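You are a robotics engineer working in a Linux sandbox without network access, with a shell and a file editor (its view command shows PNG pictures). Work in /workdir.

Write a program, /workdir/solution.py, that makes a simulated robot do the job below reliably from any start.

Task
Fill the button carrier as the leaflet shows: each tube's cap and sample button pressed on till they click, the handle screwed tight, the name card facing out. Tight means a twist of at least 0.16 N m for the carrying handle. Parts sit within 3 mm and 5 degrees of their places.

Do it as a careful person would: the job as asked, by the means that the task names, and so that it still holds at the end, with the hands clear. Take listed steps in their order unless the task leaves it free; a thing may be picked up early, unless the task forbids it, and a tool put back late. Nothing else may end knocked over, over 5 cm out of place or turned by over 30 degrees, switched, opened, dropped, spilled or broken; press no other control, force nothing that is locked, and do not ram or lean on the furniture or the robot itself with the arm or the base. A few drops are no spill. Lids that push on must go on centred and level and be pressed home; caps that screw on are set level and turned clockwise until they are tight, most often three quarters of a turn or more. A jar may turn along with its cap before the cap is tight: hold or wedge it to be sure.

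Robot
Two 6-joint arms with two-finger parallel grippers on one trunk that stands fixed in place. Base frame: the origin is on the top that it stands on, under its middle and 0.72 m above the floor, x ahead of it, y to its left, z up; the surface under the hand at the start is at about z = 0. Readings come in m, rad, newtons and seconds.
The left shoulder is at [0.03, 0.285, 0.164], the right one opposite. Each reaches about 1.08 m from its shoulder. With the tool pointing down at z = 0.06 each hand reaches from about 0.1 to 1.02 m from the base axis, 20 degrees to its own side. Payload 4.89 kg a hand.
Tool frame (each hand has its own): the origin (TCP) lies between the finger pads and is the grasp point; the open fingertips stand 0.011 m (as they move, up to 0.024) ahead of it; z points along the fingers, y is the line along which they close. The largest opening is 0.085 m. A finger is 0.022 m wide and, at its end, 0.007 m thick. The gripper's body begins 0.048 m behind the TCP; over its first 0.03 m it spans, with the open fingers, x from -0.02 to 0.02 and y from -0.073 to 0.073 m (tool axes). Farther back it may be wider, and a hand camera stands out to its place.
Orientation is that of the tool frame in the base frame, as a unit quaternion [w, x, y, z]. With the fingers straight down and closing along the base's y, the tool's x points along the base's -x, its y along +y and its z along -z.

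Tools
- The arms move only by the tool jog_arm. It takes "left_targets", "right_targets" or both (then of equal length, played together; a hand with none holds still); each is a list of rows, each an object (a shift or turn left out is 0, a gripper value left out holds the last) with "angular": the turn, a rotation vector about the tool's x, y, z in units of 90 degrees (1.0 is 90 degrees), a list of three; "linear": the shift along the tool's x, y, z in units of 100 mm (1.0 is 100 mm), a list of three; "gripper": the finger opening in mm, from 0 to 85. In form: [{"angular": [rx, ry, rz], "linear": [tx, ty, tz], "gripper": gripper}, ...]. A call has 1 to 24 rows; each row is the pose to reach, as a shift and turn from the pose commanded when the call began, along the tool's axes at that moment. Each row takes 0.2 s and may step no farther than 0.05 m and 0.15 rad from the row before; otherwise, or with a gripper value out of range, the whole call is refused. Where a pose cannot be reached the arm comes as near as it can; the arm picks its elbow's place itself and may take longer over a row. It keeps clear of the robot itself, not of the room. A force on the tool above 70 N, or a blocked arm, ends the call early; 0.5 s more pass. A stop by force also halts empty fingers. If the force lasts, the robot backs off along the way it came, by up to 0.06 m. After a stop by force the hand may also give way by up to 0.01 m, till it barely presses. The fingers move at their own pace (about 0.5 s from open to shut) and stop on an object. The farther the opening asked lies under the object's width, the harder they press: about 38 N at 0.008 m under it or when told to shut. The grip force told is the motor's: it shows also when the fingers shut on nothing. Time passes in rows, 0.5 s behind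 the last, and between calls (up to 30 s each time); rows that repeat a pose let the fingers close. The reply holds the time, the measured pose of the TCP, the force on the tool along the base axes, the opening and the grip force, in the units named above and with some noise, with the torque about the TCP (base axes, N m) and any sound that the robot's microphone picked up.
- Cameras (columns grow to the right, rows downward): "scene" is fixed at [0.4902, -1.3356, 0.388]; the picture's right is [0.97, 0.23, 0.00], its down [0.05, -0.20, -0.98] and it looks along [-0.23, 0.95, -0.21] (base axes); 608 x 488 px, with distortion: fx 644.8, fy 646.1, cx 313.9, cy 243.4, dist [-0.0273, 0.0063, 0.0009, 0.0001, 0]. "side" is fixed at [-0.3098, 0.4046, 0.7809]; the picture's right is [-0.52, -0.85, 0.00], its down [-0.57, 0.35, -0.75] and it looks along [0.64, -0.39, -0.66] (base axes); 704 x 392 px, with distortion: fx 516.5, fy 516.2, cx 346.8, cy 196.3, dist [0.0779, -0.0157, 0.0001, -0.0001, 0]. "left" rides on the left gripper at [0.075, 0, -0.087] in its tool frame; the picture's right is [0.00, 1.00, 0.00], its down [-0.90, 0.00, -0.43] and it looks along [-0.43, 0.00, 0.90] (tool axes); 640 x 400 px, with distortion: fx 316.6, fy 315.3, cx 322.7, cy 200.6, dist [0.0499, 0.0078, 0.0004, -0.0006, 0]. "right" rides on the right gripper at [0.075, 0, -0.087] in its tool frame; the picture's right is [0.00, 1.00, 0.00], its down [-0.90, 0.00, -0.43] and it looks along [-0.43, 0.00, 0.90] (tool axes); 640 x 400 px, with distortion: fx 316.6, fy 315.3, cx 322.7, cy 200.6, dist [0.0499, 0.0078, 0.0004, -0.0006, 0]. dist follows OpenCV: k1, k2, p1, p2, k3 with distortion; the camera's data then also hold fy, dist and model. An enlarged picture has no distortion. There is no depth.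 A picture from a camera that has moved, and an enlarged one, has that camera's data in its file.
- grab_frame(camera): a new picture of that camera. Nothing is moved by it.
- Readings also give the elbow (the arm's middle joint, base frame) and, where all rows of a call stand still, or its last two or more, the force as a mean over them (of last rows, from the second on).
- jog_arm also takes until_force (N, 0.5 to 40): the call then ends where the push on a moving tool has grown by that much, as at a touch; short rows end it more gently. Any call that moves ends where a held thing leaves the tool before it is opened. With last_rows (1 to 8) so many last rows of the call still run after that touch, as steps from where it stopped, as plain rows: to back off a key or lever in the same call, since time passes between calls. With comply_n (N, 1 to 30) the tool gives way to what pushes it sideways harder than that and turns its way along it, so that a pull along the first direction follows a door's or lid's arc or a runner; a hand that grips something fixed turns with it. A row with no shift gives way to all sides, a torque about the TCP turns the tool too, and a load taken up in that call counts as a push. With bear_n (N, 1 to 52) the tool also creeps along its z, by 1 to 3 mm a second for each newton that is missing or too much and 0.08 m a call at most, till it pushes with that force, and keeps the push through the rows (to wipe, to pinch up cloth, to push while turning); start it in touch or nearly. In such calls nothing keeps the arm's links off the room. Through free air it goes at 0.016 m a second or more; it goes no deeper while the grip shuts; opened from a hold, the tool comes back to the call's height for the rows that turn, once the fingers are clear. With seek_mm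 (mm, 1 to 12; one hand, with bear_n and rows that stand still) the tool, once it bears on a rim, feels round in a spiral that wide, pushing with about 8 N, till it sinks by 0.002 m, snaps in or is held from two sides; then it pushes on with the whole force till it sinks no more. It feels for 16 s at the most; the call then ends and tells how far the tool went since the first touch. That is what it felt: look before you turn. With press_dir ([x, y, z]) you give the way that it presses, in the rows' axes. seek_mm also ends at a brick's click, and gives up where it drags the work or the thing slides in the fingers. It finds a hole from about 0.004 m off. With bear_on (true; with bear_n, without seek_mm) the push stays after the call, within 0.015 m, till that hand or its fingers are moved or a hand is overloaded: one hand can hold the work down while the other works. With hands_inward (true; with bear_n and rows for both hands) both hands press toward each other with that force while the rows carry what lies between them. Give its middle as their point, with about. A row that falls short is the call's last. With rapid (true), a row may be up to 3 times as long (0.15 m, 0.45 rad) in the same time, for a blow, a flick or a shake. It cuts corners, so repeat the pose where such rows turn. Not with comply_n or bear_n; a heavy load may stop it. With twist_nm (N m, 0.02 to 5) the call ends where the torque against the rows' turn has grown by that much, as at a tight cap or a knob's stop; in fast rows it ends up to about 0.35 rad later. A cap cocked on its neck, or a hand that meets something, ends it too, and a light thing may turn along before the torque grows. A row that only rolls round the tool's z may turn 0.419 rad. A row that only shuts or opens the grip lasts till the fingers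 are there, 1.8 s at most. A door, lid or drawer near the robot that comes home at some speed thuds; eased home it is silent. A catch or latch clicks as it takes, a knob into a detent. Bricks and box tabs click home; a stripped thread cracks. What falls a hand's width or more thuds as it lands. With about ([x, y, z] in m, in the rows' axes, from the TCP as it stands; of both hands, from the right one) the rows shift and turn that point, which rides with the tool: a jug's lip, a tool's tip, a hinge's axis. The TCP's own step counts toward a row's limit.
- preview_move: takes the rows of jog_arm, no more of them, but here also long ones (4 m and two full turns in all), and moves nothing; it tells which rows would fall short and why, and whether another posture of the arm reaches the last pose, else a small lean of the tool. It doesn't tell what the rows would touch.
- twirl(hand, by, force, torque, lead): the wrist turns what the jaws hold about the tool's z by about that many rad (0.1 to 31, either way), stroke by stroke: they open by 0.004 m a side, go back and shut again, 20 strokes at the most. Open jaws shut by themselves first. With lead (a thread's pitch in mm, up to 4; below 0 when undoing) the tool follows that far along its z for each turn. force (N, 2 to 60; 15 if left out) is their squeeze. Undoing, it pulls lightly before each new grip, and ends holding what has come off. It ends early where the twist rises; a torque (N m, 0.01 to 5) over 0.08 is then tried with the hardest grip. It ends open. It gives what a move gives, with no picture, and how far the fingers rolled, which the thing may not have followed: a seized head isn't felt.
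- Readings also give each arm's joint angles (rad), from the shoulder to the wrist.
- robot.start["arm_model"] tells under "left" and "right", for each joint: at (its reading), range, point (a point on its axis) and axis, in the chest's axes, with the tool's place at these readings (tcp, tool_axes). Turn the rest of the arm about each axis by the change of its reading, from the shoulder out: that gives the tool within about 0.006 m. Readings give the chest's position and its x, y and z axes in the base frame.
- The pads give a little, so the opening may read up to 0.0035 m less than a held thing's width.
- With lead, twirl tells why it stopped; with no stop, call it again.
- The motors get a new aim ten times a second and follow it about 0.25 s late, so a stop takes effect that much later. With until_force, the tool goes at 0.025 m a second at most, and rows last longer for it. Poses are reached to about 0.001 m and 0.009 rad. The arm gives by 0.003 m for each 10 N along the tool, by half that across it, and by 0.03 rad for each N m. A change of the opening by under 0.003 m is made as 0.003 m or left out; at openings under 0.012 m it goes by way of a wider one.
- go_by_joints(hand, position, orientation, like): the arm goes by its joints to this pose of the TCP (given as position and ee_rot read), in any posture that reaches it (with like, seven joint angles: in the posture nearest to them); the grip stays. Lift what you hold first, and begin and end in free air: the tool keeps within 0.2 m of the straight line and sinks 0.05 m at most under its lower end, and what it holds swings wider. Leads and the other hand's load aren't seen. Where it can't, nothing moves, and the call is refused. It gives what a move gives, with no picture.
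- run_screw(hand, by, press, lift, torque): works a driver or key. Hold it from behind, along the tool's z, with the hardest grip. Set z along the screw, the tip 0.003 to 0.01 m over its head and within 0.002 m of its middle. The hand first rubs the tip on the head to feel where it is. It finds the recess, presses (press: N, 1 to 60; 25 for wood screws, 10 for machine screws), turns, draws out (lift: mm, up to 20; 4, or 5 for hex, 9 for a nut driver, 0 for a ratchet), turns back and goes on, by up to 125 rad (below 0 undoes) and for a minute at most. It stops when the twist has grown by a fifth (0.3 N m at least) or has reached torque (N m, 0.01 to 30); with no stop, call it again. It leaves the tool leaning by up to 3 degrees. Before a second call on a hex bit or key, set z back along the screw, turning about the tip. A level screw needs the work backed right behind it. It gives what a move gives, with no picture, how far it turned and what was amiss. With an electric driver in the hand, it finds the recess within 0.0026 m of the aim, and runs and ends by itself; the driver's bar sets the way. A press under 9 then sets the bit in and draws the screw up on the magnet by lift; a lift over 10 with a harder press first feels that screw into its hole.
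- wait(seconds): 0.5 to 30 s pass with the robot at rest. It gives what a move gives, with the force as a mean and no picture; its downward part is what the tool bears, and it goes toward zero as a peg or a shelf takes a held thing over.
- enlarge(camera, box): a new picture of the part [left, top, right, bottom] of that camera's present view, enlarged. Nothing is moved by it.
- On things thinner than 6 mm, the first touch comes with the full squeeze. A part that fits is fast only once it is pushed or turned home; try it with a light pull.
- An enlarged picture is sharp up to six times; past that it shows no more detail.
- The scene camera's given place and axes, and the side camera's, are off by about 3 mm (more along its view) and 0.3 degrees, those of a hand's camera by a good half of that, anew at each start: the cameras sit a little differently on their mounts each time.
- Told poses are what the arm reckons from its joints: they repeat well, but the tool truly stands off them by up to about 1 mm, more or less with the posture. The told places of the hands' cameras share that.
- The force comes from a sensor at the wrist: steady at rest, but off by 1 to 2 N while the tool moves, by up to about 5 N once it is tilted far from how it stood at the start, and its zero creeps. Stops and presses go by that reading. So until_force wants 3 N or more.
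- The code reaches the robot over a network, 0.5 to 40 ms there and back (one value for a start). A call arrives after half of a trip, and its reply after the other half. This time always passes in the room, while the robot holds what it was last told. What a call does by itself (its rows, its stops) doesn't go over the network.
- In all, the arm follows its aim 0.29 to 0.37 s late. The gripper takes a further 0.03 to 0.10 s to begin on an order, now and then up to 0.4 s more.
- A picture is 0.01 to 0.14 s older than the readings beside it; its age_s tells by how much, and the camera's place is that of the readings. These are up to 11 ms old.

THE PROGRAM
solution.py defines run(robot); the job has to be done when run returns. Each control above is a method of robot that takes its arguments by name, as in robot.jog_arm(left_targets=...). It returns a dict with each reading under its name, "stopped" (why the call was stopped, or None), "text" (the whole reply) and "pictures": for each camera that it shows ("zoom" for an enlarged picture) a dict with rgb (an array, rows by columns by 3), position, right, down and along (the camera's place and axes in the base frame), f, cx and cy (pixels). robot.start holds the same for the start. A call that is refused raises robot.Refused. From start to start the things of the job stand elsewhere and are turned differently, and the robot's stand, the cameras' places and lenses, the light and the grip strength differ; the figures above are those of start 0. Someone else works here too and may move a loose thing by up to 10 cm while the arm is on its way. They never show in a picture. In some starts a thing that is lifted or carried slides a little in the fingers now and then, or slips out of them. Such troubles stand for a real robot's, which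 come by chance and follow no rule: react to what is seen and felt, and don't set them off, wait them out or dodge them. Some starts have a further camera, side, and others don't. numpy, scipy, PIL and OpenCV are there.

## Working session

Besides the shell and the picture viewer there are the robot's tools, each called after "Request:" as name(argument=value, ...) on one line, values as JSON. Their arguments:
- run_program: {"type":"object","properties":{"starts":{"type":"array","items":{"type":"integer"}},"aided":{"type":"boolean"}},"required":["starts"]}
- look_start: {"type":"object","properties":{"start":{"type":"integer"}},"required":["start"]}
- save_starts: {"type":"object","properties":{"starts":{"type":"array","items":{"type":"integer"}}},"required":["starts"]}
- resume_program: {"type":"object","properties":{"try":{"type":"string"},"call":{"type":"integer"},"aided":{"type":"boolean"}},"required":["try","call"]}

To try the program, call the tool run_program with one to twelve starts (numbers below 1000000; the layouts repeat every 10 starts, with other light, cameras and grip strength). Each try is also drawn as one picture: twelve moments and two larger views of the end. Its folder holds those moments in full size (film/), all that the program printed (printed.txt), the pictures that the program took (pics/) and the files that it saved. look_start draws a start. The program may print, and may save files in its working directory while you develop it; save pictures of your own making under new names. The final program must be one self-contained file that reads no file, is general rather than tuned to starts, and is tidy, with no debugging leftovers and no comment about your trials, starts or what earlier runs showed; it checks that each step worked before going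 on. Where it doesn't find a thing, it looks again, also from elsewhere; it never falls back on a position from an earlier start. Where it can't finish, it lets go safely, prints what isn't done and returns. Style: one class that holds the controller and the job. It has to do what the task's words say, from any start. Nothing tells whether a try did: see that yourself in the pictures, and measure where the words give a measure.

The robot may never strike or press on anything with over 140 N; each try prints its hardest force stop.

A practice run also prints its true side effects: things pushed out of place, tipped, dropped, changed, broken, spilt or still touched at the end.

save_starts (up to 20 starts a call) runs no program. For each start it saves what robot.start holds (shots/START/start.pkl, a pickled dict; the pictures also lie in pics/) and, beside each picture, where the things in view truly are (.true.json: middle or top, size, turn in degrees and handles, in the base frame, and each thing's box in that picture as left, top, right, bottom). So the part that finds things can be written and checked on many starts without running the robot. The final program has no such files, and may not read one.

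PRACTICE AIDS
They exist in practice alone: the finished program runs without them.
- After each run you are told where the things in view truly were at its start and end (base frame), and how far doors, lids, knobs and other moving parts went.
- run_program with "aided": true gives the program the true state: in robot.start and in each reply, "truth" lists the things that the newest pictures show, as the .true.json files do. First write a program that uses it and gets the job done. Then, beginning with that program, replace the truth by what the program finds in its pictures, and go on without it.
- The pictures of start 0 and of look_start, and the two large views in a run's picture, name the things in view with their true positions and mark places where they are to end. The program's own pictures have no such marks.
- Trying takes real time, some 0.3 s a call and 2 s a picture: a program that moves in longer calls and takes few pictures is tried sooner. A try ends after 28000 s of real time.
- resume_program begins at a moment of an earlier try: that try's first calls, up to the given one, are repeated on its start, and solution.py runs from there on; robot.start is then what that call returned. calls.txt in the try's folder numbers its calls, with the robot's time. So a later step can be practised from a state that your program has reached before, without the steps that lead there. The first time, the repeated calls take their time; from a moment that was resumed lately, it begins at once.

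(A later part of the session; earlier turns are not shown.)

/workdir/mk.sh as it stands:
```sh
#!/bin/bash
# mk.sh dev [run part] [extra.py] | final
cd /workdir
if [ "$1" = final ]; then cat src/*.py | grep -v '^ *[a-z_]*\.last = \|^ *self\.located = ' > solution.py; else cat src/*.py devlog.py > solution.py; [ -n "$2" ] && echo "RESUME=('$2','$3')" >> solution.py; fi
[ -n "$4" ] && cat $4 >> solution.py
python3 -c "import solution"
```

```bash
cd /workdir; sed -n 331,660p src/60_job.py; cat t71.py
```

```text
                if norm(part.top - expected) < 0.006:
                    part.not_at += [part.top] * part.doubted
                    part.doubted = True
                continue
            self.note(part, *pose)
            if norm(part.top - expected) < 0.008:
                return plan
        raise RuntimeError(f"no hand gets to the {part.name}")

    def pick(self, part):
        """Takes a part and brings it near where the plan, which is given back, wants it."""
        plan = self.approach(part)
        hand, hold, part_axes = plan.hand, HOLD[part.kind], part.axes @ plan.spin
        tcp, axes = tool_for(plan.grasp, part.top, part_axes)
        self.go(hand, plan.postures[-1])
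        if self.slide(hand, tcp + 0.9 * LIFT * plan.up, axes):
            self.slide(hand, tcp, axes, step=0.008, until_force=6)
        if norm(self.pose(hand)[0] - tcp) > 0.003:
            self.slide(hand, tcp + LIFT * plan.up)
            self.barred[hand].append(plan.postures[1])
            raise RuntimeError(f"something is in the way of the fingers at the {part.name}")
        self.set_fingers(hand, max(hold.width - SQUEEZE, 0))
        tcp, axes = self.pose(hand)
        self.take_hold(hand, part, part.top - axes[:, 1] * ((part.top - tcp) @ axes[:, 1]), part_axes)
        del self.things[part.name]
        self.check_grip(hand)
        way = self.low_way(hand, plan.postures[0], plan.up)
        if way is None:
            self.slide(hand, tcp + LIFT * plan.up, step=0.012)
        else:
            self.follow(hand, way + way[-1:])
        self.check_grip(hand)
        return plan

    def take_hold(self, hand, part, top, part_axes):
        """Notes that the hand holds a part, which is in this pose now."""
        tcp, axes = self.pose(hand)
        balls = part_balls(part.kind)
        balls[:, :3] = (top + balls[:, :3] @ part_axes.T - tcp) @ axes
        self.held[hand] = SimpleNamespace(part=part, tcp=(tcp - top) @ part_axes, axes=part_axes.T @ axes, balls=balls)

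    def held_pose(self, hand):
        tcp, axes = self.pose(hand)
        part_axes = axes @ self.held[hand].axes.T
        return tcp - part_axes @ self.held[hand].tcp, part_axes

    def check_grip(self, hand):
        """Makes sure that the part is in the fingers; if it isn't, the hand lets go and clears the place."""
        part = self.held[hand].part
        if not -min(0.004, HOLD[part.kind].width / 2) < self.width(hand) - HOLD[part.kind].width < 0.002:
            self.release(hand)
            part.fallen = True
            raise RuntimeError(f"the {part.name} is not in the fingers")

    def check_hold(self, hand):
        """Sees whether the upright part has slid in the fingers."""
        part, (top, axes) = self.held[hand].part, self.held_pose(hand)
        if part.kind != "card":
            slide = find_slide(self.snap_at(hand, top, 0.03), part.kind, top, axes[:, 2], self.pose(hand)[1][:, 1])
            self.take_hold(hand, part, top + slide, axes)
        self.check_grip(hand)

    def bring(self, hand, targets):
        """Brings the held part over the best of these targets, and gives that pose."""
        part = self.held[hand].part
        for _ in range(3):
            poses, q, cost = targets(hand, self.held[hand], part)
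            best = np.nan_to_num(cost + 3 * np.abs(q[-1] - self.joints(hand)) @ LEVER, nan=np.inf, posinf=np.inf).argmin()
            if cost[best] == np.inf or not self.make_way(hand, q[-1:, best]):
                break
            arrived = np.abs(q[-1, best] - self.joints(hand)) @ LEVER < 0.01 or self.go(hand, q[-1, best])
            self.check_grip(hand)
            if arrived:
                return poses[best]
        raise RuntimeError(f"there is no room to set the {part.name} down")

    def carry(self, hand):
        """Brings the held part over its place, and gives the pose in which it is to be set there."""
        part, searched = self.held[hand].part, False
        for _ in range(4):
            top, axes = self.bring(hand, self.place_options)
            planned, yaw = self.seat(part), self.carrier[2]
            seat = self.sight_seat(hand, part)
            if seat is None and not searched:
                self.search_carrier()
                searched = True
            elif seat is None or norm(seat - planned) < 0.008:
                self.check_hold(hand)
                return top + (0 if seat is None else seat - planned), turn(Z, self.carrier[2] - yaw) @ axes
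        raise RuntimeError(f"the {part.name} doesn't get to its place")

    def sight_seat(self, hand, part):
        """Measures from close by where the top of a part has to go; None if that place doesn't show."""
        seat = self.seat(part)
        if part.kind in ("cap", "button"):
            below = {"cap": "tube", "button": "cap"}[part.kind]
            top = at(seat, HOLD[below].seated)
            top = fit_round(self.snap_at(hand, top, 0.035), below, top)
            return None if top is None else at(top, seat[2])
        tcp, axes = self.pose(hand)
        blinds = [solid(tcp + axes @ ball[:3], rounding=ball[3]) for ball in gripper_balls(self.width(hand))]
        blinds += part_solids(part.kind, *self.held_pose(hand)) + [s for p in self.parts.values() for s in self.things.get(p.name, [])]
        place = fit_carrier(self.snap(hand), self.carrier, blinds)
        if place is None:
            return None
        if part.kind == "card" and norm((place - self.carrier) * [1, 1, 0.1]) < 0.004:
            # Little of the carrier shows from here, so the earlier measure keeps half its weight.
            place = (place + self.carrier) / 2
        self.note_carrier(place)
        return self.seat(part)

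    # -- setting down

    def lower(self, hand, top, axes, start, force, beyond=0.006):
        """Lowers the held part from start over a pose till it touches; gives how far its top is still over that pose."""
        tcp, tool = tool_for(self.held[hand], top, axes)
        self.slide(hand, tcp + start * Z, tool, step=0.012, until_force=force)
        if not self.state["stopped"]:
            self.slide(hand, tcp - beyond * Z, tool, step=0.004, until_force=force)
        self.check_grip(hand)
        return self.held_pose(hand)[0][2] - top[2]

    def set_in(self, hand):
        """Lowers the held part into its place, a little to the side where it stops short; False if it doesn't go in."""
        top, axes = self.carry(hand)
        start, force, inside, count = ENTRY[self.held[hand].part.kind]
        for aside in TRIES[:count]:
            over = self.lower(hand, top + turn(Z, self.carrier[2]) @ aside, axes, start, force)
            if -0.004 < over < inside:
                return True
            start = max(over, inside) + 0.004
            self.slide(hand, self.pose(hand)[0] + (start - over) * Z)
        self.slide(hand, self.pose(hand)[0] + 0.02 * Z, step=0.012)
        return False

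    def tuck_card(self, hand):
        """Dips the card's corner under the fingers into the holder, draws it to the holder's end, and levels the card there."""
        def pose(point, lean):
            return point - lean @ axes @ corner, lean @ axes

        top, axes = self.carry(hand)
        corner = CARD_HALF * [0, np.sign(self.held[hand].tcp[1]), -2]
        along, out = unit(axes @ corner * [1, 1, 0]), unit(turn(Z, self.carrier[2]) @ HOLDER)
        # Leaning outward keeps the gripper's knuckles off the caps.
        lean, dipped = turn(np.cross(Z, 5 * along + 4 * out), np.radians(1)), top + axes @ corner - 0.008 * along + 0.006 * Z
        for aside in (0, 0.002, -0.002, 0.004, -0.004):
            if self.lower(hand, *pose(dipped + aside * out, lean), 0.012, 8, 0) < 0.003:
                self.slide(hand, self.pose(hand)[0] + 0.015 * along, step=0.0015, until_force=4)
                held_top, held_axes = self.held_pose(hand)
                level = pose(at(held_top + held_axes @ corner, dipped[2] - 0.006), np.eye(3))
                self.slide(hand, *tool_for(self.held[hand], level[0] + 0.006 * Z, axes), step=0.003)
                if self.lower(hand, *level, 0.006, 4) < 0.0065:
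                    return True
            self.slide(hand, at(self.pose(hand)[0], top[2] + self.held[hand].tcp[2] + 0.022), step=0.012)
        return False

    def set_aside(self, hand):
        """Puts the held part down gently where there is room."""
        self.held[hand].part.fallen = True
        self.lower(hand, *self.bring(hand, self.rest_options), 0.015, 3)
        self.release(hand)

    def release(self, hand):
        part, pose = self.held[hand].part, self.held_pose(hand)
        self.set_fingers(hand, HOLD[part.kind].loose)
        self.held[hand] = None
        self.note(part, *pose)
        self.slide(hand, self.pose(hand)[0] + LIFT * Z, step=0.015)

    def see_seated(self, hand, part, over=0.0):
        """Checks that a round part stands in its place, and gives the middle of its top."""
        top = self.seat(part) + over * Z
        view = self.snap_at(hand, top, 0.04)
        seen = fit_round(view, part.kind, top)
        if seen is None:
            part.placed, part.fallen = False, True
            raise RuntimeError(f"the {part.name} is not in its place")
        return seen

    def upright_over(self, point, rise, width, ignore):
        """Brings a hand over a point with its fingers straight down, and gives the hand and its axes."""
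        grasp = SimpleNamespace(tcp=np.zeros(3), axes=DOWN)
        for hand in self.nearest_hands(point):
            q, cost = self.options(hand, grasp, [(point, axes) for axes in YAWS], (0 * Z, rise * Z), width, ignore)
            best = np.nan_to_num(cost + np.abs(q[-1] - self.joints(hand)) @ LEVER, nan=np.inf, posinf=np.inf).argmin()
            if cost[best] < np.inf and self.make_way(hand, q[-1:, best]) and self.go(hand, q[-1, best]):
                if abs(self.width(hand) - width) > 0.003:
                    self.set_fingers(hand, width)
                return hand, YAWS[best] @ DOWN
        raise RuntimeError("no hand has room over the carrier")

    def press_home(self, part):
        """Presses a cap or a button with the shut fingertips, harder and harder till it clicks."""
        tip, stack = tip_of(0.0), [p.name for p in self.parts.values() if p.colour == part.colour]
        hand, axes = self.upright_over(self.seat(part) + tip * Z, 0.04, HOLD[part.kind].loose, stack)
        tcp = at(self.see_seated(hand, part, 0.001), HOLD[part.kind].seated + tip)
        self.set_fingers(hand, 0.0)
        self.slide(hand, tcp + 0.012 * Z, axes, until_force=5)
        self.slide(hand, tcp - 0.004 * Z, axes, step=0.003, until_force=5)
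        level = self.state["stopped"] and self.pose(hand)[0][2] < tcp[2] + 0.003
        for force in (15, 28, 40, 52):
            if level and not self.clicked:
                self.jog(hand, [self.pose(hand)] * 4, bear_n=force)
        self.slide(hand, tcp + 0.035 * Z, axes)
        if not self.clicked:
            part.placed, part.fallen = bool(level), not level
            raise RuntimeError(f"the {part.name} doesn't click")

    def screw_tight(self, part):
        """Runs the handle down its stud, then turns on till the twist is there."""
        grasp = grasps("handle")[0]
        hand, axes = self.upright_over(self.seat(part) + grasp.tcp, 0.055, HOLD["handle"].open, [part.name])
        top = self.see_seated(hand, part, 0.005)
        self.slide(hand, top + grasp.tcp + 0.03 * Z, axes)
        if not self.slide(hand, top + grasp.tcp, axes, step=0.008, until_force=6):
            raise RuntimeError("something is in the way of the fingers at the handle")
        for _ in range(5):
            if self.call("twirl", hand=hand, by=12, force=15, torque=0.07, lead=1.25)["stopped"]:
                break
        twist = 0
        for _ in range(3):
            self.call("twirl", hand=hand, by=0.7, force=30, torque=1.5 * TIGHT, lead=1.25)
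            twist = self.try_twist(hand)
            if twist > 1.1 * TIGHT:
                break
        self.slide(hand, self.pose(hand)[0] + 0.06 * Z, step=0.015)
        if twist < TIGHT:
            raise RuntimeError(f"the handle takes a twist of only {twist:.2f} N m")

    def try_twist(self, hand):
        """Turns the knob on in small steps, and gives the twist that it then bears."""
        idle, twists = self.state[hand + "_torque"][2], []
        self.set_fingers(hand, 0.0)
        while len(twists) < 12 and (len(twists) < 2 or min(twists[-2:]) < 1.3 * TIGHT):
            self.call("jog_arm", **{hand + "_targets": [{"angular": [0, 0, 0.01]}] * 2})
            twists.append(self.state[hand + "_torque"][2] - idle)
        self.set_fingers(hand, HOLD["handle"].loose)
        return np.mean(twists[-2:])

    # -- the job

    def is_seated(self, part):
        """Whether a part was last seen in its place."""
        miss = part.top - self.seat(part)
        if part.kind == "card":
            outward = part.face * part.axes[:, 0] @ turn(Z, self.carrier[2]) @ unit(HOLDER)
            return norm(miss) < 0.005 and min(outward, part.axes[2, 2]) > np.cos(np.radians(3.5))
        return norm(miss[:2]) < 0.004 and abs(miss[2]) < ENTRY[part.kind][2] and part.axes[2, 2] > 0.99

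    def put(self, part):
        """Brings a part into its place and lets go of it there; one that lies badly is righted first."""
        for _ in range(6):
            plan = self.pick(part)
            hand, self.clicked = plan.hand, False
            if not plan.direct:
                self.set_aside(hand)
                self.search(part)
                continue
            if not (self.tuck_card if part.kind == "card" else self.set_in)(hand):
                raise RuntimeError(f"the {part.name} doesn't go in")
            self.release(hand)
            part.placed = True
            if part.kind == "tube":
                self.see_seated(hand, part)
            elif part.kind == "card":
                part.placed, part.fallen = False, True
                self.search(part)
                part.placed = self.is_seated(part)
                if not part.placed:
                    raise RuntimeError("the card doesn't stand right in its holder")
            return
        raise RuntimeError(f"the {part.name} can't be righted")

    def let_go(self):
        """Frees the hands of what they hold."""
        for hand in HANDS:
            with contextlib.suppress(RuntimeError):
                if self.held[hand]:
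                    self.set_aside(hand)

    def fit(self, part):
        """Does one part's step, again if it goes wrong."""
        self.clicked, self.barred = False, {hand: [] for hand in HANDS}
        for attempt in range(5):
            if (attempt or part.kind == "card") and not part.placed:
                self.search(part)
                part.placed = self.is_seated(part)
            try:
                if not part.placed:
                    self.put(part)
                if part.kind == "handle":
                    self.screw_tight(part)
                elif part.kind in ("cap", "button"):
                    self.press_home(part)
                self.note_carrier(self.carrier)
                part.done = True
                return
            except (RuntimeError, self.robot.Refused) as trouble:
                print("Trying again:", trouble)
                self.let_go()
        raise RuntimeError(f"the {part.name} can't be fitted")

    def steps(self):
        return [self.parts[kind, colour] for kind in HOLD for colour in (self.layout if kind in COLOURED else [None])]

    def do(self):
        try:
            self.survey()
            for part in self.steps():
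                below = [p for p in self.steps()[:self.steps().index(part)] if p.colour == part.colour and p.colour]
                if not part.done and all(p.done for p in below) and not any(self.held.values()):
                    try:
                        self.fit(part)
                    except RuntimeError as trouble:
                        print("Left out:", trouble)
        except (RuntimeError, self.robot.Refused) as trouble:
            print("Stopped:", trouble)
        left = [part.name for part in self.parts.values() if not part.done]
        if left:
            print("Not done:", ", ".join(left))
        for hand in HANDS:
            if self.pose(hand)[0][2] < 0.25:
                self.go(hand, PARKED[1])


def run(robot):
    CarrierJob(robot).do()
from t70 import *
# radius, depth, wall, side of the label (0 none), front only, weight
MARKS={"tube":[(0.0128,0.0016,0,0,False,1),(0.0131,0.0021,0.0039,0,False,0.7),(0.0143,0,0,0,False,0.5),(0.0147,0.02,0,1,True,0.9),(0.0147,0.042,0,-1,True,0.9),(0.0145,0.095,0,0,True,0.4)],
 "handle":[(0.0123,0,0,0,False,0.7),(0.016,0.004,0.017,0,False,1),(0.016,0.004,0,0,True,0.4),(0.008,0.121,0,0,True,0.6),(0.008,0.141,0,0,True,0.3),(0.005,0.121,0,0,True,0.3)]}
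def rate_hold(view,part,tops,ups,gap):
    score=0
    for radius,depth,wall,label,front,weight in MARKS[part.kind]:
        outline=round_outline(view,tops-depth*ups,radius,wall,ups,24)
        if front: outline=[each[:,np.r_[0:4,20:24]] for each in outline]
        pixel=norm(outline[0][0,0]-view.eye)/view.lens[0,0]
        clear,inside=edge_rating(view,outline,max(gap,1.2*pixel))
        if front: clear=clear*np.clip(4*(outline[1]*unit(view.eye-outline[0])).sum(-1),0.5,1)
        if label:
            a,b=(sample(view,outline[0]-s*label*max(2*gap,0.002)*ups[:,None]) for s in (1,-1))
            clear=clear*is_coloured(a,part.colour)*np.clip(0.4+4*(hsv(a)[1]-hsv(b)[1]),0,1.3)
        score=score+weight*clear.mean(1)
    return score/sum(m[-1] for m in MARKS[part.kind])
def find_hold(view,part,top,up,across):
    sight=unit(top-view.eye); sight=unit(sight-across*(sight@across)); basis=np.array([np.cross(across,sight),sight,across])
    def pose(v): return top+v[:,:3]@basis, np.cos(v[:,3:])*up+np.sin(v[:,3:])*np.cross(across,up)
    def rate(v,gap): return rate_hold(view,part,*pose(v),gap)-PRIOR*(norm(v[:,:3],axis=1)/0.01+np.abs(v[:,3])/0.2)
    steps=np.array([0.0015,0.004,0.0006,0.07])
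    v=np.array(list(itertools.product(range(-12,13),range(-4,7),[0],range(-12,13))))*steps
    near=np.array(list(itertools.product(*[(-1,0,1)]*4)))
    for gap,count in ((0.0012,60),(0.0008,40),(0.0005,20),(0.0003,10),(0.0003,5)):
        steps=steps*0.55
        v=(v[np.argsort(-rate(v,gap))[:count],None]+near*steps).reshape(-1,4)
        v=np.unique(v.round(6),axis=0)
    s=rate(v,0.0003); b=v[s.argmax()][None]
    return *[x[0] for x in pose(b)],s.max(),b[0]
PRIOR=0.01
def go(idx,quiet=False):
    C=cases(); ims=[]; R=[]
    for i in idx:
        e=C[i]; name,top,ax=e.held; kind=name.split()[-1]; v=view(e); t0=time.time(); part=SimpleNamespace(kind=kind,colour=name.split()[0] if kind=='tube' else None)
        T,U,s,b=find_hold(v,part,top,ax[:,2],e.pose[1][:,1]); t=truth(e)
        if t: R.append(np.r_[(T-0.0475*U-(top-0.0475*ax[:,2])-t[0])@e.pose[1]*1e3,np.degrees(b[3]),s])
        if not quiet or (t and (norm(R[-1][:3])>3.5 or abs(R[-1][3])>2)): print(i,e.run[-2:],name,'%.2f'%s,'moved',(T-top)*1e3,'tilt %.1f'%np.degrees(b[3]),*(('| true',t[1],'err',R[-1][:3]) if t else ()),'%.1fs'%(time.time()-t0),flush=True)
        pts=np.vstack([round_outline(v,T-d*U,r,w,U,24)[0] for r,d,w,*_ in MARKS[kind]])
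        ims.append(crop(draw(v,pts,k=2),v,top-0.035*ax[:,2],160,2))
    save(ims[:25],'v/a.png',5)
    if quiet: print(len(R),np.mean(R,0)*[1,1,1,1,100],np.std(R,0)*[1,1,1,1,100])
ODD=[3,5,6,7,8,9,11,12,13,14,16,17,106,115,122,155,159]
if __name__=='__main__':
    if sys.argv[1:]: go([int(a) for a in sys.argv[1:]])
    else:
        go(ODD); go([i for i,e in enumerate(cases()) if i>34 and i not in ODD and e.held[0]!='handle'][::2],True)
```

```bash
cd /workdir; ./mk.sh dev; cat t70.py; timeout 300 python3 t71.py 41 48 55 62 69 76 111 112 120 163
```

```text
from rv import *
import pickle,os,sys,time
def cases():
    if os.path.exists('holdcases.pkl'): return pickle.load(open('holdcases.pkl','rb'))
    out=[]
    for d in sorted(glob.glob('runs/0[234]*/views.pkl')):
        run=d.split('/')[1]
        if run<'029': continue
        try: S=load(run)
        except Exception as x: print(run,x); continue
        for e in S:
            if e.why=='sight_seat' and e.held and e.held[0].split()[-1] in('tube','handle'): e.run=run; out.append(e)
    pickle.dump(out,open('holdcases.pkl','wb')); return out
def truth(e):
    name,top,ax=e.held
    t=e.truth.get(name.replace(' tube',' button tube')) if 'tube' in name else None
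    if not t: return None
    return (np.array(t['centre'])-(top-0.0475*ax[:,2])),t['tilt']
if __name__=='__main__':
    C=cases(); print(len(C))
    odd=[]
    for i,e in enumerate(C):
        t=truth(e)
        if t and (norm(t[0])>0.0035 or t[1]>2): print(i,e.run,e.held[0],t[0]*1e3,t[1],'tooltilt %.0f'%np.degrees(np.arccos(-e.pose[1][2,2]))); odd.append(e)
    print([(i,e.run[-2:],round(np.degrees(np.arccos(-e.pose[1][2,2])))) for i,e in enumerate(C) if e.held[0]=='handle'])
    ims=[]
    for e in odd[:15]:
        v=view(e); name,top,ax=e.held
        im=draw(v,round_outline(v,top,0.0145,0.095,ax[:,2],24)[0],k=2); ims.append(crop(im,v,top-0.025*ax[:,2],160,2))
    save(ims,'v/a.png',5)
41 50 handle 0.50 moved [-0.1 -0.   0.5] tilt 0.6 1.0s
48 51 handle 0.49 moved [-0.1 -0.2 -0.1] tilt 0.3 1.0s
55 52 handle 0.49 moved [-0.1 -0.6  0.3] tilt 0.7 0.9s
62 53 handle 0.48 moved [0.2 0.1 0.4] tilt 0.8 1.0s
69 54 handle 0.44 moved [ 0.3  0.1 -0.1] tilt 0.6 1.0s
76 55 handle 0.50 moved [0.  0.9 0.1] tilt 0.4 1.0s
111 60 handle 0.48 moved [-0.8  0.2  1.2] tilt 0.8 1.1s
112 60 handle 0.47 moved [-4.1  3.1 -3.2] tilt 11.0 1.1s
120 61 handle 0.50 moved [ 0.6  0.4 -0.3] tilt 0.6 1.0s
163 67 handle 0.28 moved [-0.4  4.6 11.2] tilt 39.8 1.0s
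```

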